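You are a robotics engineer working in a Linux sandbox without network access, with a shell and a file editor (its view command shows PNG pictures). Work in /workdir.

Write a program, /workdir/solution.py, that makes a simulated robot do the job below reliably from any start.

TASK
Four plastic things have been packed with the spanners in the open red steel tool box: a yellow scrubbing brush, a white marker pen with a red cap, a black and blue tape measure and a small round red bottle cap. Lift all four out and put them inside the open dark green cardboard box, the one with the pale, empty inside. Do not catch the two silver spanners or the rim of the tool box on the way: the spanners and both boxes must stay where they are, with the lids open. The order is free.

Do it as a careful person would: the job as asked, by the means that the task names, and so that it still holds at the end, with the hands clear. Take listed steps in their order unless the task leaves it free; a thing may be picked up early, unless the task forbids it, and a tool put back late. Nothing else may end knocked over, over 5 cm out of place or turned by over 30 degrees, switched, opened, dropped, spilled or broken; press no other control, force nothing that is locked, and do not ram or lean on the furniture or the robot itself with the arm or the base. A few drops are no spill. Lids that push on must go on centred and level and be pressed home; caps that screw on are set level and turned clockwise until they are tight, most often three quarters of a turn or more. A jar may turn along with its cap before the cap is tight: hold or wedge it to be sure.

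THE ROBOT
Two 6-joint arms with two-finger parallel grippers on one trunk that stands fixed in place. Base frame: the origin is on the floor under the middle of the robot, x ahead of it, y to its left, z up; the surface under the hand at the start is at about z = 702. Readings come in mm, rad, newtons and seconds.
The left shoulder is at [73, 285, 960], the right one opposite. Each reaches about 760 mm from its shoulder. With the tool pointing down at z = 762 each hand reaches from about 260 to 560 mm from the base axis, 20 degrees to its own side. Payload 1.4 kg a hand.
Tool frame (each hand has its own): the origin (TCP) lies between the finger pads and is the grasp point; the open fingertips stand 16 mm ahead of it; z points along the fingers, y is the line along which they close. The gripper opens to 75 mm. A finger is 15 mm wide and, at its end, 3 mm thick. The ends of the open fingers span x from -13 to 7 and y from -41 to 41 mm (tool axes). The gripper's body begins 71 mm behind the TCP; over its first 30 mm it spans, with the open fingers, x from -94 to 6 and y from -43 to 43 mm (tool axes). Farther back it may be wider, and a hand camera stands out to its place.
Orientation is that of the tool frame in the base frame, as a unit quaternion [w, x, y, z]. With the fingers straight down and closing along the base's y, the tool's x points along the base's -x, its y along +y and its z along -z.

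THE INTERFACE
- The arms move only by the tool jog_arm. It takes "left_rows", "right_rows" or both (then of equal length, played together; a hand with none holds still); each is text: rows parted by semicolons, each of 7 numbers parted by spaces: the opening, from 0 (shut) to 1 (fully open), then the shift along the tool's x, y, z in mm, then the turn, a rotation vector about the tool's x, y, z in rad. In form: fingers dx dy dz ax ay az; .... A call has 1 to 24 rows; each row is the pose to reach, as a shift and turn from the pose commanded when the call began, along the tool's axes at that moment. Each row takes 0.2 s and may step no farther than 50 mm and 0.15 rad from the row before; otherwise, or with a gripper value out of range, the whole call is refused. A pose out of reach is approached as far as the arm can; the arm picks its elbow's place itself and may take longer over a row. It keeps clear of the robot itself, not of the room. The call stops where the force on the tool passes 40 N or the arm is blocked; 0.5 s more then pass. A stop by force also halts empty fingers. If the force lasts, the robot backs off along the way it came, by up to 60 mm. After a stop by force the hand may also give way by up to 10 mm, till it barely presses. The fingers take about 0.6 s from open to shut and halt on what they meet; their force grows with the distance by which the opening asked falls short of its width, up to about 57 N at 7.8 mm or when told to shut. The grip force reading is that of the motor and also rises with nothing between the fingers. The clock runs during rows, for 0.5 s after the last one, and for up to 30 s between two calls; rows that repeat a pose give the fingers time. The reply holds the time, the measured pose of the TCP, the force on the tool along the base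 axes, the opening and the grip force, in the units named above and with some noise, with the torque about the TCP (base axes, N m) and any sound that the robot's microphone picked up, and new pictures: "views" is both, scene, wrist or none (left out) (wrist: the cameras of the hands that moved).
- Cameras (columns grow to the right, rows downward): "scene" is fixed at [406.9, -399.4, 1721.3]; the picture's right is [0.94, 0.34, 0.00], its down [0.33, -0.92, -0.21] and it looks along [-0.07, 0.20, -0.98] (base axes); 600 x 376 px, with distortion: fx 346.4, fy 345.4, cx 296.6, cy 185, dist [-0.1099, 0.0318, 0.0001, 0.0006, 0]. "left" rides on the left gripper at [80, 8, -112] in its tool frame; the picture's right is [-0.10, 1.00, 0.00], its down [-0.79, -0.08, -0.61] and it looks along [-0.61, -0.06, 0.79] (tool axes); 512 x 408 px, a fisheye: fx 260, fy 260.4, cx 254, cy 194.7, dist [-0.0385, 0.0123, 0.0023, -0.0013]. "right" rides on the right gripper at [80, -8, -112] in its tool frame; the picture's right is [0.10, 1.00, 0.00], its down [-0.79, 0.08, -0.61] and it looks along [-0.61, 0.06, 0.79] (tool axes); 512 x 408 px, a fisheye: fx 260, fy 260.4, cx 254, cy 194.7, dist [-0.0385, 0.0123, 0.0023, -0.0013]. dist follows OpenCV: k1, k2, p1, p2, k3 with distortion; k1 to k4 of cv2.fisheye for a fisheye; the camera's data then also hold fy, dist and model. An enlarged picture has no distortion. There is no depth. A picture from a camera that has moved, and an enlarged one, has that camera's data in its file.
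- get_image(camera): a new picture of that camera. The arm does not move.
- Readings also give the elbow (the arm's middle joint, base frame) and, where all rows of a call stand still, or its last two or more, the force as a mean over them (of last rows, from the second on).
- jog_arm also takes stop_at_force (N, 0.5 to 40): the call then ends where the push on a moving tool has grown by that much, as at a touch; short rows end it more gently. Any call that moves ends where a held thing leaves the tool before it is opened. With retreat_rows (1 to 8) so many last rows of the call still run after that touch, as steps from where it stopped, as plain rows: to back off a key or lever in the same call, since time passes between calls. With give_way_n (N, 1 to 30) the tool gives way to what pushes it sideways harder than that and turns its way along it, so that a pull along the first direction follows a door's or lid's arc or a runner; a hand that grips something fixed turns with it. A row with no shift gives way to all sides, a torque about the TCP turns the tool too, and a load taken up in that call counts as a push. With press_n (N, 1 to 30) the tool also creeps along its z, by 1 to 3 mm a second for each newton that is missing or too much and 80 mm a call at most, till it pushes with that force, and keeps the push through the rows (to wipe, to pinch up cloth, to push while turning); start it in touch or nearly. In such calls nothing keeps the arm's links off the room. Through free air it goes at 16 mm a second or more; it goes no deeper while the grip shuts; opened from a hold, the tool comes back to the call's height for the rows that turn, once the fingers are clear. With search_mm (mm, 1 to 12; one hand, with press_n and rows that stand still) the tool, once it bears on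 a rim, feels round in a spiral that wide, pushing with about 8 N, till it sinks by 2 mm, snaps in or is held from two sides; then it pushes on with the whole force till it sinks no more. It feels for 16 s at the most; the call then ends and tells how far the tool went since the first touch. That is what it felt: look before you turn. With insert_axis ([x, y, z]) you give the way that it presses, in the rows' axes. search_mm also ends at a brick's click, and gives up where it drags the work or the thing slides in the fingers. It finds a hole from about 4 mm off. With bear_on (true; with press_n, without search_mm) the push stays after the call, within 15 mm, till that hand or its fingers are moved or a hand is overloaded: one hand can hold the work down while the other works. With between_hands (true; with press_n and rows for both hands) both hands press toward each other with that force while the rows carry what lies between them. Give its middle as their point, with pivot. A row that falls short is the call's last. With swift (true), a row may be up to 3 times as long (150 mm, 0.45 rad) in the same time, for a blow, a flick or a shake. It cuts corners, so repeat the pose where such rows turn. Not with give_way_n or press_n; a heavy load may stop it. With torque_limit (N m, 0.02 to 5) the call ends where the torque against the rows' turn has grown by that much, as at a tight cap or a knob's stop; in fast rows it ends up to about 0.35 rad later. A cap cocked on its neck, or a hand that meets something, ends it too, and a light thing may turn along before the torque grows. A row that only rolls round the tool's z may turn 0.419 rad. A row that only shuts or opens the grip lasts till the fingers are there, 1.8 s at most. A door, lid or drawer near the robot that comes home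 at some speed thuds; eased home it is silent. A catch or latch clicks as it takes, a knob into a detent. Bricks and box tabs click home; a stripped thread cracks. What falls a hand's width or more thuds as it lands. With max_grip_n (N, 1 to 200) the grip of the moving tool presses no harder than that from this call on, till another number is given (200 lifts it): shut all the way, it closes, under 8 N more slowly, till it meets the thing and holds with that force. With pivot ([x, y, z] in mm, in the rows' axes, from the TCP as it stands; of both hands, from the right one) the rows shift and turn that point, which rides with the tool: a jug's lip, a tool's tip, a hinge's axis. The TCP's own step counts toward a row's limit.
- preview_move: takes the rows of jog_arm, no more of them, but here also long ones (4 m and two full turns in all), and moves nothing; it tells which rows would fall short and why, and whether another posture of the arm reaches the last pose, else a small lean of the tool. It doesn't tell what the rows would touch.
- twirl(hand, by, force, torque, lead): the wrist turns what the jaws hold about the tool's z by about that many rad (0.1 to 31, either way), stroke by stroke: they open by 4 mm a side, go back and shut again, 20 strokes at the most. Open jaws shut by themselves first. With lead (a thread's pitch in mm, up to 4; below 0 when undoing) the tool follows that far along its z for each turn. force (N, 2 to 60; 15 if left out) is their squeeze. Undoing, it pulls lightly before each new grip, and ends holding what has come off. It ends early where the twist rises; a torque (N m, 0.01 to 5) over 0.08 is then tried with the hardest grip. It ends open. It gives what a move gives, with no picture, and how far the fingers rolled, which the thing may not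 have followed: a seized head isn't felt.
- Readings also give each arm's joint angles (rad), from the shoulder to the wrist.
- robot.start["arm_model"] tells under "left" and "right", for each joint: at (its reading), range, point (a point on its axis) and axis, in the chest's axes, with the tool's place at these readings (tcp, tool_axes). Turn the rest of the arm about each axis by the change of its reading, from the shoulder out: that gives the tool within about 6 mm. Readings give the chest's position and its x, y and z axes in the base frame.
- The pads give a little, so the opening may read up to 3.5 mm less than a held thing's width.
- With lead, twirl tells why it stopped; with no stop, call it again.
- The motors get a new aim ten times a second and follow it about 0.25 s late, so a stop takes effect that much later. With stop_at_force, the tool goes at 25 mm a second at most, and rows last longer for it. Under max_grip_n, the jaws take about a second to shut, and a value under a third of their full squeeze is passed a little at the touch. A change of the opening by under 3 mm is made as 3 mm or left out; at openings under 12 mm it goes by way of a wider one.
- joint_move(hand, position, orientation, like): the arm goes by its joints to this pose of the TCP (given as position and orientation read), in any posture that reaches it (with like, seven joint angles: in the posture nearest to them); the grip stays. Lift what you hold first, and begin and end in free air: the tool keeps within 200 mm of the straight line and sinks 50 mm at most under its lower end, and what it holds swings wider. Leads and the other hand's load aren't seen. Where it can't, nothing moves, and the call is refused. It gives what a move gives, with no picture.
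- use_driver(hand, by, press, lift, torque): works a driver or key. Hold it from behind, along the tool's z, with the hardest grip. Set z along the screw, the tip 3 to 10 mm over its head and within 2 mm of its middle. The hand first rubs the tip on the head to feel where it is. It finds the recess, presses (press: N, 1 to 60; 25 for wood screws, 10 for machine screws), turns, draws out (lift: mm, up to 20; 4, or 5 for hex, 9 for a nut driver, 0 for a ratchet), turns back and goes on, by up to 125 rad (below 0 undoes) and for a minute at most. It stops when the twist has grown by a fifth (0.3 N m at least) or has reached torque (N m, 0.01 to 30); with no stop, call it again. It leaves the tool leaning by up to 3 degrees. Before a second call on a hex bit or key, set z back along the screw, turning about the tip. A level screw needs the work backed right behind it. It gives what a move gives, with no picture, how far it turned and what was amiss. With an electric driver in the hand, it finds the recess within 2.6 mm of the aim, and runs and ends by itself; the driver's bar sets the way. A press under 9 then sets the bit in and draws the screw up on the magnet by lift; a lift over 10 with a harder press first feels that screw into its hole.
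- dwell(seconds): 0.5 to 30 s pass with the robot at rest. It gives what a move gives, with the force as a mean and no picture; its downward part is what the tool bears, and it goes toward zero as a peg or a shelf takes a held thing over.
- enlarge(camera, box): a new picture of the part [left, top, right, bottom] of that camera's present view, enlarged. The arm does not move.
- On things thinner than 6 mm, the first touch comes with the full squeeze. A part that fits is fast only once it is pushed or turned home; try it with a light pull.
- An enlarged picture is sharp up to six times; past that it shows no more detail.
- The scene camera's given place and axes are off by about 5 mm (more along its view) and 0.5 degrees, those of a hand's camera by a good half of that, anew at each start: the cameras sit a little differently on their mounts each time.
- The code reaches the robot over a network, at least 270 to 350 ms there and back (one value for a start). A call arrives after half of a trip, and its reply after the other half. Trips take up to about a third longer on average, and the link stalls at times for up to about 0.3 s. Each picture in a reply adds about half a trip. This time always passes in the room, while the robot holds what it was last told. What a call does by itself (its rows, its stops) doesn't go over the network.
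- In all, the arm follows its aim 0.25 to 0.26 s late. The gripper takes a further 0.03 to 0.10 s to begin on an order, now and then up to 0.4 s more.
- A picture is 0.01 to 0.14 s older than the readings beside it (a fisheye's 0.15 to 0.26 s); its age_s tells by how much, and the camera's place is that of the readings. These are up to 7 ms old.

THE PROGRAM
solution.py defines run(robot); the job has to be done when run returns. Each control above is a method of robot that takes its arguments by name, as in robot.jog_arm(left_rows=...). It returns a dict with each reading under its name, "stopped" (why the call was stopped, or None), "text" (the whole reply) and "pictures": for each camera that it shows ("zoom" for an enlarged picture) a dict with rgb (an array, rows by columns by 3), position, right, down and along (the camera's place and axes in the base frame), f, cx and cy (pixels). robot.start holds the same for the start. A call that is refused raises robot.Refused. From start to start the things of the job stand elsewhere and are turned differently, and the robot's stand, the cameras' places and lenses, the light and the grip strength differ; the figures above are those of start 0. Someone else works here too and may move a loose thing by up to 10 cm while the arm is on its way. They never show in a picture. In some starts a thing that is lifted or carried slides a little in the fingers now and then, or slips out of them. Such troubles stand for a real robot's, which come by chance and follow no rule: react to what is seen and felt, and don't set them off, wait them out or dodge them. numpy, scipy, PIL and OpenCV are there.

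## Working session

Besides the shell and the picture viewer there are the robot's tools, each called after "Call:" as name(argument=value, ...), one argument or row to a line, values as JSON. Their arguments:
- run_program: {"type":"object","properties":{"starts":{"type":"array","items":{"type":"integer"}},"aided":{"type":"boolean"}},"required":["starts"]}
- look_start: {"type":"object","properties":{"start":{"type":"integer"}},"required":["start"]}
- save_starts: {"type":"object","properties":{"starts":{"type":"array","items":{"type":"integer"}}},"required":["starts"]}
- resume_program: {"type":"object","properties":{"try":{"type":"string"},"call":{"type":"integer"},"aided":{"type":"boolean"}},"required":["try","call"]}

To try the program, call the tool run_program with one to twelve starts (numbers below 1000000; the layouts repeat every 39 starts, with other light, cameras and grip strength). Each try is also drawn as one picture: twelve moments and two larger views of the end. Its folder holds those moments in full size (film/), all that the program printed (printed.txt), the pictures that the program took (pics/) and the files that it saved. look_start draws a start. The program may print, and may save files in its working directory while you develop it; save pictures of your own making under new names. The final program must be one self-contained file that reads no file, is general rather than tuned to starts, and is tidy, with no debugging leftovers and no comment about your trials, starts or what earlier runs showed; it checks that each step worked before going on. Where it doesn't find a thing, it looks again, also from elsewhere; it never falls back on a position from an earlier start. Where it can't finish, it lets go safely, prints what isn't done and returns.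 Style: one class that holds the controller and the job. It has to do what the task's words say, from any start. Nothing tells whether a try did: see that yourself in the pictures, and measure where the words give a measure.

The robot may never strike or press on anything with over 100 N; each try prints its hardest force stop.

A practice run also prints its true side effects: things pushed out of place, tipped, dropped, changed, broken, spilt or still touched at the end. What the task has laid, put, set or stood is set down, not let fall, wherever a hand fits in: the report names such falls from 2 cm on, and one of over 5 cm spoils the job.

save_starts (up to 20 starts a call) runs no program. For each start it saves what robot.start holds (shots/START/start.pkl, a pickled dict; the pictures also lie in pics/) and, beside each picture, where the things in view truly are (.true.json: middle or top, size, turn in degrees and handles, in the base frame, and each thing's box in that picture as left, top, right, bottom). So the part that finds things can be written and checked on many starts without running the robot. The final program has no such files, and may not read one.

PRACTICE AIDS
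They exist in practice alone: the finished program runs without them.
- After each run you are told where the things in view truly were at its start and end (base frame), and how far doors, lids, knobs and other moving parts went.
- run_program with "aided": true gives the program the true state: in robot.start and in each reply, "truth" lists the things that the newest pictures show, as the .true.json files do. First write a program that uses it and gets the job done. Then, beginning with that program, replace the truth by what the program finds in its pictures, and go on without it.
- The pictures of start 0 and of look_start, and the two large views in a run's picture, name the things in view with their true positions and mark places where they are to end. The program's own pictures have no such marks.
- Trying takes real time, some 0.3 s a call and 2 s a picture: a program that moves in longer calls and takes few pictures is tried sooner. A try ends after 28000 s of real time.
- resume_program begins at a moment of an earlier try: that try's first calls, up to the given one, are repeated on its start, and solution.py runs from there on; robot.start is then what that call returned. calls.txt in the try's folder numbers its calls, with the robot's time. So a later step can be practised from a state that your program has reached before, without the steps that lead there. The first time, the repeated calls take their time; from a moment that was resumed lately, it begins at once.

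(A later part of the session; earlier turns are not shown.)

```bash
cd /workdir && ls -la . src dev runs && cat src/a_geom.py
```

```text
.:
total 56
drwxr-xr-x  9 agent agent 4096 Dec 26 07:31 .
drwxr-xr-x 22 root  root  4096 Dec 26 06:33 ..
drwxr-xr-x  2 agent agent 4096 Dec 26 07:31 dev
-rw-r--r--  1 agent agent  774 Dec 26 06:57 kin0.py
drwxr-xr-x  2 agent agent 4096 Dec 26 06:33 pics
drwxr-xr-x  5 agent agent 4096 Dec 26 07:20 runs
drwxr-xr-x 41 agent agent 4096 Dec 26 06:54 shots
-rw-r--r--  1 agent agent 7338 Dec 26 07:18 solution.py
drwxr-xr-x  2 agent agent 4096 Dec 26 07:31 src
drwxr-xr-x  3 agent agent 4096 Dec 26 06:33 start0
-rw-r--r--  1 agent agent  846 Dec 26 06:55 tab.py
drwxr-xr-x  2 agent agent 4096 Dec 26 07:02 v

dev:
total 56
drwxr-xr-x 2 agent agent 4096 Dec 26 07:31 .
drwxr-xr-x 9 agent agent 4096 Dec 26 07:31 ..
-rw-r--r-- 1 agent agent 5192 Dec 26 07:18 base.py
-rw-r--r-- 1 agent agent 1159 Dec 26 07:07 cam.py
-rw-r--r-- 1 agent agent 3756 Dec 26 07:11 feas.py
-rw-r--r-- 1 agent agent  858 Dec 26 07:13 feas2.py
-rw-r--r-- 1 agent agent  600 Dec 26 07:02 mont.py
-rw-r--r-- 1 agent agent 1343 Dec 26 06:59 p1.py
-rw-r--r-- 1 agent agent 2041 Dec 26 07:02 p2.py
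-rw-r--r-- 1 agent agent 2146 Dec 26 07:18 p3.py
-rw-r--r-- 1 agent agent 2237 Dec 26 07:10 reg0.py
-rw-r--r-- 1 agent agent 1924 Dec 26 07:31 t_grasp.py
-rw-r--r-- 1 agent agent 2318 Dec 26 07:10 wire.py

runs:
total 20
drwxr-xr-x 5 agent agent 4096 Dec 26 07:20 .
drwxr-xr-x 9 agent agent 4096 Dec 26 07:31 ..
drwxr-xr-x 4 agent agent 4096 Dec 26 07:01 003_start3
drwxr-xr-x 4 agent agent 4096 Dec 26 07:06 004_start3
drwxr-xr-x 4 agent agent 4096 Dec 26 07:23 005_start3

src:
total 36
drwxr-xr-x 2 agent agent  4096 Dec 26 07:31 .
drwxr-xr-x 9 agent agent  4096 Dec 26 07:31 ..
-rw-r--r-- 1 agent agent 14511 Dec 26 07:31 a_geom.py
-rw-r--r-- 1 agent agent 12076 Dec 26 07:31 d_plan.py
"""Move the four plastic things from the red tool box into the green cardboard box.

The scene camera maps the bench. Each hand picture is matched against that map, which tells where the hand
truly is. Grasps, places and paths are chosen for the room they leave round the arm, and each step is checked.
Units are mm and rad; poses are 4 x 4 matrices in the base frame.
"""
from itertools import product
from types import SimpleNamespace as Record

import cv2
import numpy as np
from scipy.optimize import least_squares
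from scipy.spatial import ConvexHull
from scipy.spatial.transform import Rotation

DEG = np.pi / 180
BENCH, FLOOR = 702.0, 705.0     # heights of the bench and of the floor of either box


# ---------------------------------------------------------------------------------------------------- poses

def turn(axis, angle):
    angle = np.asarray(angle, float)
    i, j = (axis + 1) % 3, (axis + 2) % 3
    T = np.zeros(angle.shape + (4, 4))
    T[..., axis, axis] = T[..., 3, 3] = 1
    T[..., i, i] = T[..., j, j] = np.cos(angle)
    T[..., j, i] = np.sin(angle)
    T[..., i, j] = -T[..., j, i]
    return T


def shift(x=0.0, y=0.0, z=0.0):
    T = np.zeros(np.broadcast(x, y, z).shape + (4, 4)) + np.eye(4)
    T[..., 0, 3], T[..., 1, 3], T[..., 2, 3] = x, y, z
    return T


def planar(x, y, yaw, z=0.0):
    return shift(x, y, z) @ turn(2, yaw)


def inverse(T):
    return np.linalg.inv(T)


def apply(T, points):
    return np.asarray(points)[..., :3] @ T[..., :3, :3].swapaxes(-1, -2) + T[..., None, :3, 3]


def twist_of(T):
    return np.r_[T[:3, 3], Rotation.from_matrix(T[:3, :3]).as_rotvec()]


def pose_of(twist):
    T = shift(*twist[:3])
    T[:3, :3] = cv2.Rodrigues(np.array(twist[3:], float))[0]
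    return T


def yaw_of(T):
    return np.arctan2(T[..., 1, 0], T[..., 0, 0])


def grid(*axes):
    return np.array(list(product(*axes)), float).T


# ------------------------------------------------------------------------------------------------- the arms

HANDS = ('right', 'left')
SIDE = {'right': 1, 'left': -1}
LIMITS = np.array([[-2.4, 2.4], [-1.3, 2.0], [0.5, 3.0], [-1.53, 1.53], [0.4, 2.74], [-2.05, 2.05]])
LEVER = np.array([450.0, 450.0, 350.0, 250.0, 200.0, 130.0])    # how far the hand sweeps per rad of each joint
PARKED = np.array([-1.2, -0.35, 1.75, 1.35, np.pi / 2, 0.0])
DOWN = turn(1, np.pi)
FLANGE = turn(1, np.pi / 2) @ shift(44, 0, 166.3)
FULL_OPENING = 75.0
TIP = 16.0


def link_poses(hand, q):
    """Poses of upper arm, forearm, the two wrist links and the tool."""
    s, q = SIDE[hand], np.moveaxis(np.asarray(q, float), -1, 0)
    upper = shift(60, -300 * s, 960) @ turn(2, s * q[0]) @ shift(20) @ turn(1, q[1])
    fore = upper @ shift(z=264) @ turn(1, q[2] - np.pi / 2)
    wrist = fore @ shift(245, 0, 60) @ turn(1, q[3])
    knuckle = wrist @ shift(74) @ turn(2, s * (np.pi / 2 - q[4]))
    return upper, fore, wrist, knuckle, knuckle @ turn(0, s * q[5]) @ FLANGE


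def tool_pose(hand, q):
    return link_poses(hand, q)[-1]


def joints_for(hand, T):
    """Elbow-up joint angles for tool poses; a pose beyond reach comes out with the elbow straight."""
    s = SIDE[hand]
    W = shift(-60, 300 * s, -960) @ T @ inverse(FLANGE)
    azimuth = np.arctan2(W[..., 1, 3], W[..., 0, 3])
    W = turn(2, -azimuth) @ W
    pitch = np.arctan2(-W[..., 2, 0], W[..., 0, 0])
    out, up = W[..., 0, 3] - 20 - 74 * np.cos(pitch), W[..., 2, 3] + 74 * np.sin(pitch)
    a, b = 264.0, np.hypot(245, 60)
    bend = np.arccos(np.clip((out ** 2 + up ** 2 - a * a - b * b) / (2 * a * b), -1, 1))
    shoulder = np.arctan2(out, up) - np.arctan2(b * np.sin(bend), a + b * np.cos(bend))
    elbow = bend + np.arctan2(60, 245)
    return np.stack([s * azimuth, shoulder, elbow, pitch - shoulder - elbow + np.pi / 2,
                     np.pi / 2 - s * np.arcsin(np.clip(W[..., 1, 0], -1, 1)),
                     s * np.arctan2(-W[..., 1, 2], W[..., 1, 1])], -1)


def beads(radius, *corners, gap=12.0):
    """Balls (x, y, z, radius) strung along a line through the corners."""
    corners = np.array(corners, float)
    points = [corners[:1]] + [np.linspace(a, b, int(np.linalg.norm(b - a) / gap + 1.9))[1:]
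                              for a, b in zip(corners[:-1], corners[1:])]
    points = np.vstack(points)
    return np.c_[points, np.full(len(points), radius)]


def hand_balls(hand, opening):
    """Fingertips, rest of the fingers, gripper body and camera as balls in the tool frame."""
    def both(*strings):
        balls = np.vstack(strings) + [0, opening / 2, 0, 0]
        return np.vstack([balls, balls * [1, -1, 1, 1]])
    tips = both(beads(1.5, (4.5, 8, -12), (4.5, 1.5, 14.5), (-4, 1.5, 14.5), (-26, 3, -12), gap=7),
                beads(1.5, (4.5, 1.5, 4), (4.5, 1.5, -8)))
    fingers = both(beads(3, (3, 9, -21), (3, 23, -52), (-91, 23, -53), (-62, 8, -41), (-35, 3, -21)),
                   beads(3, (3, 23, -63), (-91, 23, -63), gap=16), beads(3, (-20, 7, -20), (-22, 17, -42)),
                   beads(3, (3, 3, -22), (3, 3, -52)), beads(3, (-91, 3, -53), (-91, 12, -53)))
    rail = [(1, -38), (1, 38), (-89, 38), (-89, -38), (1, -38)]
    body = np.vstack([beads(5, *[(x, y, z) for x, y in rail], gap=16) for z in (-68, -81)]
                     + [beads(29, (-44, 0, -95), (-44, 0, -170), gap=15), beads(14, (-83, 0, -86), (-83, 0, -98))])
    y = -8 * SIDE[hand]
    return [tips, fingers, body, np.vstack([beads(7, (-12, 0, -122), (70, y, -122)), [[88, y, -122, 19]]])]


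LINK_BALLS = [beads(44, (0, 0, 60), (0, 0, 264), gap=35),
              np.vstack([beads(37, (10, 0, 55), (215, 0, 60), gap=25), [[0, 0, 0, 52]]]),
              np.array([[0, 0, 0, 44], [22, 0, 18, 42], [42, 0, 42, 36]], float),
              np.array([[0, 0, 10, 33], [0, 0, 28, 35], [0, 0, 46, 37]], float)]


# --------------------------------------------------------------------------------------- room between things

FAR = 60.0      # gaps wider than this are all alike


def solid(T, low, high, pad=0.0, tag='', round_=False):
    """A block (or upright cylinder) that spans low to high in the frame T, thickened by pad."""
    low, high = np.array(low, float), np.array(high, float)
    return Record(frame=inverse(T @ shift(*(low + high) / 2)), half=(high - low) / 2, pad=pad, tag=tag, round=round_)


def gaps(groups, solids):
    """Gap of each group of balls, given as (poses, balls), to each solid: an array of poses x groups x solids."""
    frames = np.array([s.frame for s in solids], np.float32)
    half = np.array([s.half for s in solids], np.float32)
    pad = np.array([s.pad for s in solids], np.float32)
    round_ = np.array([s.round for s in solids])
    result = np.full((len(groups[0][0]), len(groups), len(solids)), FAR, np.float32)
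    for g, (poses, balls) in enumerate(groups):
        poses, balls = poses.astype(np.float32), balls.astype(np.float32)
        middle = np.append((balls[:, :3].min(0) + balls[:, :3].max(0)) / 2, np.float32(1))
        span = (np.linalg.norm(balls[:, :3] - middle[:3], axis=1) + balls[:, 3]).max()
        rough = ((poses @ middle) @ frames[:, :3].reshape(-1, 4).T).reshape(len(poses), -1, 3)
        rough = np.maximum(np.abs(rough) - half, 0)
        near = np.argwhere(np.einsum('psi,psi->ps', rough, rough) < (span + pad + FAR) ** 2)
        columns = np.vstack([balls[:, :3].T, np.ones(len(balls), np.float32)])
        for p, s in (near[i:i + 1500].T for i in range(0, len(near), 1500)):
            d = np.abs((frames[s, :3] @ poses[p]).reshape(-1, 4) @ columns).reshape(len(p), 3, -1)
            discs = round_[s]
            if discs.any():
                d[discs, 0], d[discs, 1] = np.hypot(d[discs, 0], d[discs, 1]), 0
            d -= half[s][:, :, None]
            inside = np.minimum(d.max(1), 0)
            np.maximum(d, 0, out=d)
            distance = np.sqrt(np.einsum('pik,pik->pk', d, d)) + inside - balls[:, 3]
            result[p, g, s] = np.minimum(distance.min(1) - pad[s], FAR)
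    return result


def risk(gap, scale=15.0):
    """Cost of a gap: about 1 at the given scale, rising fast below it."""
    floor = scale / 4
    return (scale / np.maximum(gap, floor)) ** 2 - (scale / FAR) ** 2 + 4 * np.maximum(floor - gap, 0)


# ---------------------------------------------------------------------------------- shapes of boxes and things

STEEL_HALF, STEEL_RIM = (192.5, 121.5), 778.0
STEEL_LID = shift(0, 124, STEEL_RIM) @ turn(0, -100 * DEG)      # the lid lies along -y of this frame
CARD_HALF, CARD_RIM = (111.0, 76.0), 773.0
CARD_LID = shift(0, 76, 775) @ turn(0, -150 * DEG)


def walls(T, half, low, high, thick, tag, middle=0.0):
    x, y = half
    T = T @ shift(y=middle)
    return [solid(T, (*a, low), (*b, high), tag=tag) for a, b in (
        ((-x, -y), (thick[0] - x, y)), ((x - thick[0], -y), (x, y)),
        ((-x, -y), (x, thick[1] - y)), ((-x, y - thick[1]), (x, y)))]


def steel_solids(T):
    lid = T @ STEEL_LID
    return (walls(T, STEEL_HALF, BENCH, STEEL_RIM, (4, 4), 'steel')
            + walls(lid, (194, 124), 0, 26, (5, 5), 'steel', -123)
            + [solid(lid, (-194, -247, 22), (194, 1, 27), tag='steel'),
               solid(lid, (-75, -140, 27), (75, -105, 65), tag='steel')]
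            + [solid(lid, (x - 22, -257, 0), (x + 22, -247, 24), tag='steel') for x in (-140, 140)]
            + [solid(T, (x - 16, -135, 740), (x + 16, -122, 795), tag='steel') for x in (-140, 140)])


def card_solids(T):
    lid = T @ CARD_LID
    ears = [lid @ shift(s * 111, -153) @ turn(2, s * 15 * DEG) @ shift(s * 23) for s in (-1, 1)]
    return (walls(T, CARD_HALF, BENCH, CARD_RIM, (5, 2), 'card')
            + [solid(lid, (-112, -154, -1), (112, 0, 2), tag='card lid'),
               solid(lid, (-112, -155, -66), (112, -152, 0), tag='card lid')]
            + [solid(ear, (-23, -3, -62), (23, 3, -8), tag='card lid') for ear in ears])


TRUNK = [solid(shift(), (-60, -415, 825), (172, 415, 893), tag='trunk'),
         solid(shift(), (-35, -35, 893), (35, 35, 1700), tag='trunk', round_=True)]


def loop(a, b, count=16):
    angle = np.arange(count) * 2 * np.pi / count
    return np.c_[a * np.cos(angle), b * np.sin(angle)]


def prism(outline, axis, *levels):
    """The outline repeated at these levels along the axis."""
    return np.vstack([np.insert(np.asarray(outline, float), axis, level, 1) for level in levels])


def rim(*corners):
    return beads(0, *[(x, y, 0) for x, y in corners + corners[:1]], gap=15)[:-1, :2]


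def hold(point, axis, width, rolls=(0,), cost=0.0, skews=(0,)):
    """Where the pads go, along which line they close, and by how much the tool may be rolled or skewed off it."""
    return Record(point=np.array([point], float), axis=np.array(axis, float), width=width, rolls=rolls, cost=cost,
                  skews=skews)


def spanner(length, head):
    x = length / 2 - head / 2
    return Record(parts=[('white', prism(rim((-x, -5), (x, -5), (x, 5), (-x, 5)), 2, 2, 6)),
                         ('white', prism(loop(head * 0.35, head * 0.35, 8) - [x + head * 0.15, 0], 2, 0, 8)),
                         ('white', prism(loop(head / 2, head / 2, 8) + [x, 0], 2, 0, 8))],
                  rests=[shift()], blocks=[(0, 1), (2,)])


BRUSH_BLOCK = rim((-81, -17), (-75, -23), (45, -31.5), (58, -26), (78, -8), (81.5, 0), (78, 8), (58, 26), (45, 31.5),
                  (-75, 23), (-81, 17))
TAPE_SIDE = rim((-35, 0), (35, 0), (36, 30), (31, 48), (24, 61), (13, 65), (0, 66), (-13, 64), (-24, 56), (-32, 44),
                (-36, 28))
LYING = [turn(0, 90 * DEG), turn(0, -90 * DEG)]

# parts: convex pieces with their colour; blocks: which parts share a collision block; rests: ways to lie still
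SHAPES = {
    'tape measure': Record(
        parts=[('dark', prism(TAPE_SIDE, 1, -15, 15))], blocks=[(0,)], rests=[shift()] + LYING, force=45, yaw_step=45,
        holds=[hold((x, 0, 45), (0, 1, 0), 32, (-8, 0, 8), abs(x) / 25, (-24, -12, 0, 12, 24)) for x in (-13, 0, 13)]
        + [hold((0, 0, 33), (0, 0, 1), 66, cost=1)]),
    'marker pen': Record(
        parts=[('white', prism(loop(8.4, 8.4, 8), 0, *np.linspace(-60, 18, 6))),
               ('red', prism(loop(9.2, 9.2, 8), 0, *np.linspace(20, 67.5, 4))),
               ('red', prism(loop(7.5, 7.5, 8), 0, -67.5, -61))],
        blocks=[(0, 1, 2)], rests=[shift()], force=30, yaw_step=180,
        holds=[hold((x, 0, 0), (0, 1, 0), 16.5, (-12, -6, 0, 6, 12), abs(x) / 30, (-12, 0, 12))
               for x in (-45, -25, -3, 35)]),
    'bottle cap': Record(
        parts=[('red', prism(loop(20, 20), 2, -11, 11))], blocks=[(0,)], rests=[shift(), LYING[0]], force=18,
        yaw_step=15,
        holds=[hold((0, 0, 0), (np.cos(a), np.sin(a), 0), 40, (-8, 0, 8)) for a in np.arange(12) * 15 * DEG]
        + [hold((0, 0, 0), (0, 0, 1), 22)]),
    'brush': Record(
        parts=[('yellow', prism(BRUSH_BLOCK, 2, 24, 37)), ('', prism(BRUSH_BLOCK * 0.9, 2, 0, 12)),
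               ('yellow', np.vstack([prism(loop(13, 9.5, 8) + [0, 74], 0, *np.linspace(-52, 33, 5)),
                                     prism(loop(9, 12, 6) - [62, 0], 2, 66), prism(loop(9, 12, 6) + [46, 0], 2, 62)])),
               ('yellow', prism(loop(9, 12, 6) - [63, 0], 2, 38, 66)),
               ('yellow', prism(loop(9, 12, 6) + [50, 0], 2, 38, 62))],
        blocks=[(0, 1), (2, 3, 4)], rests=[shift(), turn(0, 112 * DEG), turn(0, -112 * DEG)], force=50, yaw_step=180,
        holds=[hold((3, 0, 73), (0, 1, 0), 26, (-45, -33, -22, -11, 0, 11, 22, 33, 45), 0, (-10, 0, 10)),
               hold((0, 0, 74), (0, 0, 1), 20, (-20, 0, 20), 1)]),
    'long spanner': spanner(174, 30),
    'short spanner': spanner(141, 23),
    'bottle': Record(
        parts=[('red', np.vstack([prism(loop(36, 36), 2, 0, 135), prism(loop(18, 18), 2, 172)])),
               ('dark', prism(loop(19, 19), 2, 174, 194))], blocks=[(0, 1)], rests=[shift()]),
}
TO_MOVE = ('tape measure', 'marker pen', 'bottle cap', 'brush')
ROUND = ('bottle cap', 'bottle')


def corners_of(name):
    return np.vstack([points for _, points in SHAPES[name].parts])


def balls_of(name, T):
    points = apply(T, corners_of(name))
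    return np.c_[points, np.ones(len(points))]


def thing_solids(name, T):
    shape = SHAPES[name]
    clouds = [np.vstack([shape.parts[i][1] for i in block]) for block in shape.blocks]
    return [solid(T, c.min(0), c.max(0), tag=name, round_=name in ROUND) for c in clouds]


def set_down(name, T, level):
    """The poses T, raised or lowered until the thing rests on that level."""
    return shift(z=level - apply(T, corners_of(name))[..., 2].min(-1)) @ T
```

```bash
cd /workdir && cat src/d_plan.py && cat dev/t_grasp.py && cat dev/base.py && cat dev/cam.py && cat tab.py
```

```text
    # ------------------------------------------------------------------------------------------ room to move

    def surroundings(self, hand, without=()):
        """Everything that this arm must keep off, as solids."""
        solids = [solid(shift(), (-2000, -2000, 0), (2000, 2000, FLOOR), tag='floor')] + TRUNK
        solids += steel_solids(self.steel) + (card_solids(self.card) if self.card is not None else [])
        for name, T in self.things.items():
            solids += thing_solids(name, T) if name not in without else []
        for T in self.bottles:
            solids += thing_solids('bottle', T)
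        if hand is not None:
            other = HANDS[hand == 'right']
            upper, fore, _, _, tool = link_poses(other, self.joints(other))
            solids += [solid(upper, (0, 0, 0), (0, 0, 264), 50), solid(fore, (0, 0, 50), (245, 0, 50), 50),
                       solid(tool, (-90, -55, -250), (0, 55, 0), 20), solid(tool, (0, 0, -122), (90, 0, -122), 25)]
        return solids

    def room(self, hand, opening, solids, load=None, target=None, floor=6.0):
        """A function from joint angles to the gap left to each solid. load: balls that ride with the tool.
        Gaps that are narrow on purpose (to the floor, to the target) are credited with an allowance."""
        balls = hand_balls(hand, opening) + ([load] if load is not None else [])
        tags = np.array([s.tag for s in solids])
        allowance = np.zeros((4 + len(balls), len(solids)), np.float32)
        allowance[0, tags == 'trunk'] = FAR
        allowance[4, tags == 'floor'] = floor
        allowance[4:6, tags == target] = 8
        allowance[8:, tags == 'floor'] = floor + 3
        allowance[8:, np.isin(tags, TO_MOVE + ('card',))] = 5

        def measure(q):
            links = link_poses(hand, np.atleast_2d(q))
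            groups = list(zip(links, LINK_BALLS)) + [(links[-1], b) for b in balls]
            return np.minimum(gaps(groups, solids) + allowance, FAR).min(1)
        return measure

    def slack(self, hand, q):
        """How far these true joint angles are from the nearest limit of the readings."""
        q = q - self.arms[hand].error[:6]
        return np.minimum(q - LIMITS[:, 0], LIMITS[:, 1] - q).min(-1)

    def rate(self, hand, tools, room):
        """Joint angles for the tool poses and what it costs to stand there (infinite where it can't be done)."""
        q = joints_for(hand, tools)
        slack = self.slack(hand, q)
        cost = np.full(len(q), np.inf)
        able = slack > 0.06
        if able.any():
            gap = room(q[able])
            cost[able] = np.where(gap.min(1) > 5, risk(gap).sum(1) + (0.12 / slack[able]) ** 2, np.inf)
        return q, cost

    # --------------------------------------------------------------------------------------------------- paths

    def way_out(self, hand, q, room):
        """Steps from a tight spot up into open space, by a beam search that keeps the gaps wide."""
        trails, costs = q[None, None], np.zeros(1)
        for _ in range(32):
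            if room(trails[0, -1]).min() > 32:
                break
            parent = np.arange(240) % len(trails)
            step = self.random.normal(size=(240, 6)) * [4, 4, 3, 2 * DEG, 2 * DEG, 2.5 * DEG] + [0, 0, 7, 0, 0, 0]
            step[:len(trails)] = [0, 0, 9, 0, 0, 0]
            s = step.T
            tools = shift(*s[:3]) @ tool_pose(hand, trails[parent, -1]) @ turn(0, s[3]) @ turn(1, s[4]) @ turn(2, s[5])
            new = joints_for(hand, tools)
            slack = self.slack(hand, new)
            cost = (0.7 * costs[parent] + risk(room(new)).sum(1) + (0.08 / np.maximum(slack, 0.002)) ** 2
                    - 0.04 * s[2])
            best = np.argsort(cost)[:16]
            trails, costs = np.concatenate([trails[parent[best]], new[best, None]], 1), cost[best]
        return trails[0]

    def bridge(self, hand, start, goal, room):
        """A route between two open spots, by trees grown from both ends; None if none is found."""
        need = min(room(start).min() - 1, room(goal).min() - 1, 24)
        trees = [[[start]], [[goal]]]

        def grow(tree, aim):
            route = min(tree, key=lambda r: np.linalg.norm((r[-1] - aim) * LEVER))
            line = resample([route[-1], aim], 14)[1:]
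            free = np.cumprod((room(line).min(1) > need) & (self.slack(hand, line) > 0)).sum()
            tree += [route + [line[i]] for i in range(free - 1, -1, -5)]
            return route + [line[free - 1]] if free else route, free == len(line)

        for attempt in range(1500):
            side = attempt % 2
            spread = self.random.normal(size=6) * [0.4, 0.5, 0.4, 0.5, 0.4, 0.5] * self.random.uniform(0.2, 1.3)
            aim = start + self.random.uniform() * (goal - start) + spread - [0, 0.3, 0, 0.15, 0, 0]
            route = grow(trees[side], aim)[0] if attempt else [start]
            back, met = grow(trees[1 - side], route[-1])
            if met:
                return np.array(back + route[::-1] if side else route + back[::-1])
            need = max(need * 0.998, min(need, 8))
        return None

    def relax(self, hand, path, room, rounds, loaded=False):
        """Pull the path short and smooth while pushing it away from obstacles and joint limits."""
        if loaded:
            footprints = [apply(T, grid((-x, x), (-y, y), (0,)).T)[:, :2]
                          for T, (x, y) in ((self.steel, STEEL_HALF), (self.card, CARD_HALF))]
            fence = ConvexHull(np.vstack(footprints)).equations
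            up = tool_pose(hand, path[0])[2, :3]

        def field(q):
            cost = risk(room(q), 22).sum(1) + (0.08 / np.maximum(self.slack(hand, q), 0.01)) ** 2
            if loaded:      # carry over the boxes, and upright
                tools = tool_pose(hand, q)
                beyond = (tools[:, :2, 3] @ fence[:, :2].T + fence[:, 2]).max(1) + 40
                cost += (np.maximum(beyond, 0) / 35) ** 2 + 4 * (1 - tools[:, 2, :3] @ up)
            return cost

        def total(p):
            links = np.linalg.norm(np.diff(p, axis=0) * LEVER, axis=1)
            return field(p[1:-1]).sum() + (links ** 2).sum() / 200, room((p[1:] + p[:-1]) / 2).min()

        stride = 4.0
        for i in range(rounds):
            if i % 10 == 0:
                path = resample(path, 10)
                n = len(path) - 2
                if n < 1:
                    break
                second = 2 * np.eye(n) - np.eye(n, k=1) - np.eye(n, k=-1)
                smoother = np.linalg.inv(second + 0.1 * np.eye(n))
                cost, tightest = total(path)
                stride = max(stride, 2.0)
            probes = path[1:-1, None] + np.vstack([np.zeros(6), np.diag(0.7 / LEVER)])
            values = field(probes.reshape(-1, 6)).reshape(n, 7)
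            slope = (values[:, 1:] - values[:, :1]) / 0.7 - np.diff(path * LEVER, 2, axis=0) / 100
            slope /= np.maximum(np.linalg.norm(slope, axis=1, keepdims=True) / 0.4, 1)
            step = smoother @ slope
            trial = path.copy()
            trial[1:-1] -= stride * step / max(np.linalg.norm(step, axis=1).max(), 1e-6) / LEVER
            trial_cost, trial_tightest = total(trial)
            if trial_cost < cost and trial_tightest > min(tightest - 0.5, 6):
                path, cost, tightest, stride = trial, trial_cost, trial_tightest, min(stride * 1.4, 14)
            else:
                stride *= 0.5
        return path

    def route(self, hand, start, goal, room, loaded=False):
        """A clear path in true joint angles, or None."""
        ends = min(room(start).min(), room(goal).min())
        line = resample([start, goal], 5)
        if len(line) < 30 and room(line).min() > min(ends - 2, 8):
            return self.relax(hand, line, room, 30)
        for _ in range(2):
            head, tail = self.way_out(hand, start, room), self.way_out(hand, goal, room)
            middle = self.bridge(hand, head[-1], tail[-1], room)
            if middle is not None:
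                path = self.relax(hand, np.vstack([head, middle, tail[::-1]]), room, 100, loaded)
                if room(resample(path, 4)).min() > min(ends - 2, 5):
                    return path
        return None

    # ------------------------------------------------------------------------------------- grasps and places

    def grasps(self, name, T, hand, without=()):
        """The good ways for this hand to take the thing at T, best first."""
        solids = self.surroundings(None, tuple(without) + (name,)) + thing_solids(name, T)
        level = apply(T, corners_of(name))[:, 2].min()
        found = []
        for h in SHAPES[name].holds:
            axis = T[:3, :3] @ h.axis
            if abs(axis[2]) > 0.5:
                continue
            opening = min(h.width + 24, FULL_OPENING)
            flip, skew, roll, pitch = grid((-90, 90), h.skews, h.rolls, range(-50, 31, 10)) * DEG
            tools = turn(2, np.arctan2(axis[1], axis[0]) + flip + skew) @ DOWN @ turn(0, roll) @ turn(1, pitch)
            tools = shift(*apply(T, h.point)[0]) @ tools @ shift(1, 0, -6)
            tips = hand_balls(hand, opening)[0]
            lowest = (apply(tools, tips)[..., 2] - tips[:, 3]).min(1)
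            low_thing = apply(T, h.point)[0, 2] < level + 14
            tools = shift(z=np.where(low_thing | (lowest < level + 2), level + 2 - lowest, 0)) @ tools
            q, cost = self.rate(hand, tools, self.room(hand, opening, solids, target=name, floor=FAR))
            cost += (h.cost + (pitch / (40 * DEG)) ** 2 + (skew / (9 * DEG)) ** 2
                     + 2 * (roll / max(max(h.rolls) * DEG, 0.1)) ** 2)
            found += [Record(hand=hand, hold=h, opening=opening, tool=tools[i], q=q[i], cost=cost[i],
                             carried=inverse(tools[i]) @ T) for i in np.flatnonzero(np.isfinite(cost))]
        return sorted(found, key=lambda g: g.cost)

    def spots(self, name, T, box, half, solids, step=11.0):
        """Poses in which the thing, lying as it does at T, fits on the floor of a box, and what each costs."""
        lying = turn(2, -yaw_of(T)) @ T
        lying[:3, 3] = 0
        yaws = np.arange(0, 360, SHAPES[name].yaw_step) * DEG
        poses = []
        for yaw in yaws:
            outline = apply(turn(2, yaw) @ lying, corners_of(name))[:, :2]
            low, high = 7 - np.array(half) - outline.min(0) + [3, 0], np.array(half) - 7 - outline.max(0) - [3, 0]
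            if (low < high).all():
                x, y = grid(*[np.linspace(a, b, int((b - a) / s) + 2) for a, b, s in zip(low, high, (2 * step, step))])
                poses.append(box @ planar(x, y, yaw) @ lying)
        poses = set_down(name, np.concatenate(poses), FLOOR)
        gap = gaps([(poses, balls_of(name, shift()))], [s for s in solids if s.tag != 'floor'])[:, 0]
        return poses[gap.min(1) > 1], risk(gap + 5).sum(1)[gap.min(1) > 1]

    def placings(self, name, grasps, poses, costs, solids):
        """For each pose of the thing, the cheapest of the grasps that can set it down there."""
        best = {}
        for g in grasps:
            room = self.room(g.hand, g.hold.width + 12, solids, floor=FAR)
            for lean in (0, -10, 10):
                extra = g.cost + abs(lean) / 5
                todo = np.array([i for i in range(len(poses)) if i not in best or best[i].cost > costs[i] + extra + 0.5],
                                int)
                if len(todo):
                    things = set_down(name, poses[todo] @ inverse(g.carried) @ turn(1, lean * DEG) @ g.carried, FLOOR)
                    tools = things @ inverse(g.carried)
                    q, cost = self.rate(g.hand, tools, room)
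                    cost += costs[todo] + extra + 0.15 * np.abs(q - g.q).max(1)
                    for k in np.flatnonzero(np.isfinite(cost)):
                        if todo[k] not in best or cost[k] < best[todo[k]].cost:
                            best[todo[k]] = Record(grasp=g, thing=things[k], tool=tools[k], q=q[k], cost=cost[k])
        return sorted(best.values(), key=lambda p: p.cost)
import sys,time; sys.path.insert(0,'.')
from tab import truth,starts
src=open('src/a_geom.py').read()+'''
def resample(path, step):
    path = np.asarray(path, float)
    length = np.r_[0, np.cumsum(np.linalg.norm(np.diff(path, axis=0) * LEVER, axis=1))]
    at = np.linspace(0, length[-1], int(length[-1] / step) + 2)
    return np.stack([np.interp(at, length, column) for column in path.T], 1)
class Job:
    def joints(self,hand): return PARKED
'''+open('src/d_plan.py').read()
exec(src)
NM={'tape measure':'tape measure','marker pen':'marker pen','bottle cap':'lid','brush':'scrubbing brush','long spanner':'spannerL','short spanner':'spannerS'}
def make(s):
    T=truth(s); J=Job(); J.random=np.random.default_rng(0); J.arms={h:Record(error=np.zeros(9)) for h in HANDS}
    P=lambda t:planar(t['centre'][0],t['centre'][1],t['yaw']*DEG)
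    J.steel=P(T['red tool box']);J.card=P(T['green brake pad box'])
    J.things={k:set_down(k,P(T[v]),FLOOR) for k,v in NM.items()}
    J.bottles=[set_down('bottle',P(T['fuel bottle cap']),BENCH)] if 'fuel bottle cap' in T else []
    return J
def desc(J,g,name,without):
    S=J.surroundings(None,tuple(without)+(name,)); gp=J.room(g.hand,g.opening,S,floor=FAR)(g.q)[0]
    z=g.tool[:3,2]
    return f'{g.hand[0]} {g.cost:4.1f} gap{gp.min():3.0f} {S[gp.argmin()].tag[:8]:8s} y{np.degrees(yaw_of(g.tool)):4.0f} t{np.degrees(np.arccos(-z[2])):3.0f} r{np.degrees(np.arcsin(g.tool[2,1])):3.0f}'
if __name__=='__main__':
  for s in starts:
    if s==9: continue
    J=make(s);t=time.time();out=[]
    for i,name in enumerate(TO_MOVE):
        G=[J.grasps(name,J.things[name],h,TO_MOVE[:i]) for h in HANDS]
        out.append(' '.join(f'{g[0].cost:4.1f}' if g else '  - ' for g in G))
        b=min([g[0] for g in G if g],key=lambda g:g.cost,default=None)
        out[-1]+=' '+(desc(J,b,name,TO_MOVE[:i])[6:] if b else '')
    print(s,' | '.join(out),f'{time.time()-t:.1f}s',flush=True)
import pickle, time
import numpy as np, cv2
from scipy.spatial.transform import Rotation as Rot

R0 = np.array([[0., 0, 1], [0, 1, 0], [-1, 0, 0]])
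LIM = np.array([[-2.583, 3.019], [-1.535, 2.059], [0.035, 3.054], [-1.535, 1.535], [0.035, 3.106], [-2.059, 2.059]])
def rot(ax, a):
    a = np.asarray(a, float); c, s = np.cos(a), np.sin(a)
    M = np.zeros(a.shape + (3, 3)); i, j = (ax + 1) % 3, (ax + 2) % 3
    M[..., ax, ax] = 1; M[..., i, i] = c; M[..., j, j] = c; M[..., i, j] = -s; M[..., j, i] = s
    return M
def fk(hand, q):
    s = 1 if hand == 'right' else -1; q = np.asarray(q, float)
    R1 = rot(2, s * q[..., 0]); p2 = np.array([60, -300 * s, 960]) + R1 @ [20, 0, 0]
    R2 = R1 @ rot(1, q[..., 1]); p3 = p2 + R2 @ [0, 0, 264]
    R3 = R2 @ rot(1, q[..., 2] - np.pi / 2); p4 = p3 + R3 @ [245, 0, 60]
    R4 = R3 @ rot(1, q[..., 3]); w = p4 + R4 @ [74, 0, 0]
    R5 = R4 @ rot(2, -s * (q[..., 4] - np.pi / 2)); R6 = R5 @ rot(0, s * q[..., 5]) @ R0
    return w + R6 @ [44, 0, 166.3], R6, [(p2, R2), (p3, R3), (p4, R4), (w, R5)]
def ik(hand, p, R):
    s = 1 if hand == 'right' else -1
    w = p - R @ [44, 0, 166.3] - [60, -300 * s, 960]
    az = np.arctan2(w[..., 1], w[..., 0])
    M = rot(2, -az) @ R @ R0.T
    pitch = np.arctan2(-M[..., 2, 0], M[..., 0, 0]); b = np.arcsin(np.clip(M[..., 1, 0], -1, 1))
    roll = np.arctan2(-M[..., 1, 2], M[..., 1, 1])
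    r = np.hypot(w[..., 0], w[..., 1]) - 20 - 74 * np.cos(pitch); z = w[..., 2] + 74 * np.sin(pitch)
    L1, L2, off = 264, np.hypot(245, 60), np.arctan2(60, 245)
    c = (r * r + z * z - L1 ** 2 - L2 ** 2) / (2 * L1 * L2)
    e = np.arccos(np.clip(c, -1, 1))
    q2 = np.arctan2(r, z) - np.arctan2(L2 * np.sin(e), L1 + L2 * np.cos(e)); q3 = e + off
    q = np.stack([s * az, q2, q3, pitch - (q2 + q3 - np.pi / 2), np.pi / 2 - s * b, s * roll], -1)
    ok = (abs(c) < 1) & np.all((q > LIM[:, 0]) & (q < LIM[:, 1]), -1)
    return q, ok
def quat2R(q): return Rot.from_quat([q[1], q[2], q[3], q[0]]).as_matrix()
def R2quat(R): x, y, z, w = Rot.from_matrix(R).as_quat(); return [float(w), float(x), float(y), float(z)]
DOWN = np.diag([-1., 1, -1])
def down(yaw_deg, tilt_deg=0): return rot(2, np.radians(yaw_deg)) @ DOWN @ rot(1, np.radians(tilt_deg))

class Probe:
    def __init__(s, robot):
        s.r = robot; s.last = robot.start; s.log = []
        s.cmd = {h: s.pose(h) for h in ('left', 'right')}; s.open = {'left': 1., 'right': 1.}
    def pose(s, h): return np.array(s.last[h + '_position'], float), quat2R(s.last[h + '_orientation'])
    def q(s, h): return np.array(s.last[h + '_joint angles'])[[0, 1, 3, 4, 5, 6]]
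    def rec(s, tag, rep):
        if 'left_position' in rep: s.last = rep
        s.log.append((tag, rep)); return rep
    def save(s): pickle.dump([('start', s.r.start)] + s.log, open('log.pkl', 'wb'))
    def play(s, h, poses, **kw):
        for i in range(0, len(poses), 24):
            p0, Rc = s.cmd[h]; ch = poses[i:i + 24]
            rows = ';'.join(' '.join('%.4f' % v for v in [s.open[h], *(Rc.T @ (p - p0)), *Rot.from_matrix(Rc.T @ R).as_rotvec()]) for p, R in ch)
            rep = s.rec('jog', s.r.jog_arm(**{h + '_rows': rows}, **kw)); s.cmd[h] = ch[-1]; rep['cmd'] = (h, p0, Rc, ch)
            p, R = s.pose(h)
            print('jog', h, len(ch), 't', rep['time_s'], 'err', np.round(p - ch[-1][0], 1), np.round(np.degrees(Rot.from_matrix(R @ ch[-1][1].T).as_rotvec()), 1), 'F', rep[h + '_wrist_force'], rep['stopped'])
            if rep['stopped']: break
        return rep
    def line(s, h, p, R, step=25, **kw):
        p0, Rc = s.cmd[h]; p = np.array(p, float); rv = Rot.from_matrix(Rc.T @ R).as_rotvec()
        n = int(max(np.linalg.norm(p - p0) / step, np.linalg.norm(rv) / 0.12)) + 1
        return s.play(h, [(p0 + (p - p0) * t, Rc @ Rot.from_rotvec(rv * t).as_matrix()) for t in np.linspace(0, 1, n + 1)[1:]], **kw)
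    def joints(s, h, q1, **kw):
        q0, _ = ik(h, *s.cmd[h]); q1 = np.array(q1, float); n = 2
        while True:
            P, R, _ = fk(h, q0 + np.linspace(0, 1, n + 1)[:, None] * (q1 - q0))
            if np.linalg.norm(np.diff(P, axis=0), axis=1).max() < 40 and (Rot.from_matrix(R[:-1]).inv() * Rot.from_matrix(R[1:])).magnitude().max() < 0.13: break
            n += 1
        return s.play(h, list(zip(P[1:], R[1:])), **kw)
    def goto(s, h, p, R, **kw):
        q, ok = ik(h, np.array(p, float), R); print('goto', h, p, q.round(2), ok); assert ok
        return s.joints(h, q, **kw)
    def zoom(s, tag, cam, pts, pad=10):
        pic = s.r.start['pictures'][cam]
        d = np.array(pts, float) - pic['position']; x = d @ pic['right'] / (d @ pic['along']); y = d @ pic['down'] / (d @ pic['along'])
        k = 1 + pic['dist'][0] * (x * x + y * y); u = pic['cx'] + pic['f'] * x * k; v = pic['cy'] + pic['f'] * y * k
        box = [int(max(0, u.min() - pad)), int(max(0, v.min() - pad)), int(min(600, u.max() + pad)), int(min(376, v.max() + pad))]
        rep = s.rec(tag, s.r.enlarge(camera=cam, box=box)); z = rep['pictures']['zoom']
        print(tag, box, z['rgb'].shape, z['f'], z['cx'], z['cy'])
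        return rep
def cube(c, h): return [np.array(c) + np.array([i, j, k]) * h for i in (-1, 1) for j in (-1, 1) for k in (-1, 1)]
import numpy as np, cv2, pickle
def cam_axes(pic):
    R=np.array([pic['right'],pic['down'],pic['along']],float); U,_,V=np.linalg.svd(R); return U@V
def project(pic,P,R=None,pos=None):
    R=cam_axes(pic) if R is None else R; pos=np.array(pic['position']) if pos is None else pos
    c=(np.asarray(P,float)-pos)@R.T; x,y,z=c[...,0],c[...,1],c[...,2]; d=pic.get('dist')
    if pic.get('model')=='fisheye':
        r=np.hypot(x,y)+1e-9; t=np.arctan2(r,z); t2=t*t; k=t*(1+t2*(d[0]+t2*(d[1]+t2*(d[2]+t2*d[3]))))/r; u,v=x*k,y*k
    else:
        u,v=x/z,y/z
        if d is not None:
            r2=u*u+v*v;k=1+r2*(d[0]+r2*(d[1]+r2*d[4]));u,v=u*k+2*d[2]*u*v+d[3]*(r2+2*u*u),v*k+d[2]*(r2+2*v*v)+2*d[3]*u*v
    return np.stack([pic['cx']+pic['f']*u,pic['cy']+pic.get('fy',pic['f'])*v],-1)
def ortho(pic,o,ex,ey,xr,yr,res=1.,R=None,pos=None):
    xs=np.arange(xr[0],xr[1],res);ys=np.arange(yr[0],yr[1],res)
    P=np.array(o)+xs[None,:,None]*np.array(ex)+ys[:,None,None]*np.array(ey)
    uv=project(pic,P,R,pos).astype(np.float32)
    return cv2.remap(pic['rgb'],uv[...,0],uv[...,1],cv2.INTER_CUBIC)
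def load(run): return pickle.load(open(f'runs/{run}/log.pkl','rb'))
import json,pickle,os,glob,numpy as np
def truth(s):
    d={}
    for c in ['scene','left','right']:
        for t in json.load(open(f'shots/{s}/pics/000_{c}.true.json'))['things']:
            k=t['name']
            if k=='spanner': k+= 'L' if t['size'][0]>160 else 'S'
            d.setdefault(k,t)
    return d
starts=sorted(int(x) for x in os.listdir('shots'))
if __name__=='__main__':
  for s in starts:
    d=truth(s); st=pickle.load(open(f'shots/{s}/start.pkl','rb'))
    print('==',s,'L',st['left_position'],'R',st['right_position'],'chest',st['chest position'],'cam',st['pictures']['scene']['position'], st['pictures']['scene']['f'])
    for k in sorted(d):
        t=d[k]
        if 'latch' in k: continue
        print('   ',k,t['centre'],t.get('size'),t.get('yaw'),t.get('tilt'),t.get('foot_top_z'),t.get('now',''),t.get('axis',''))
```

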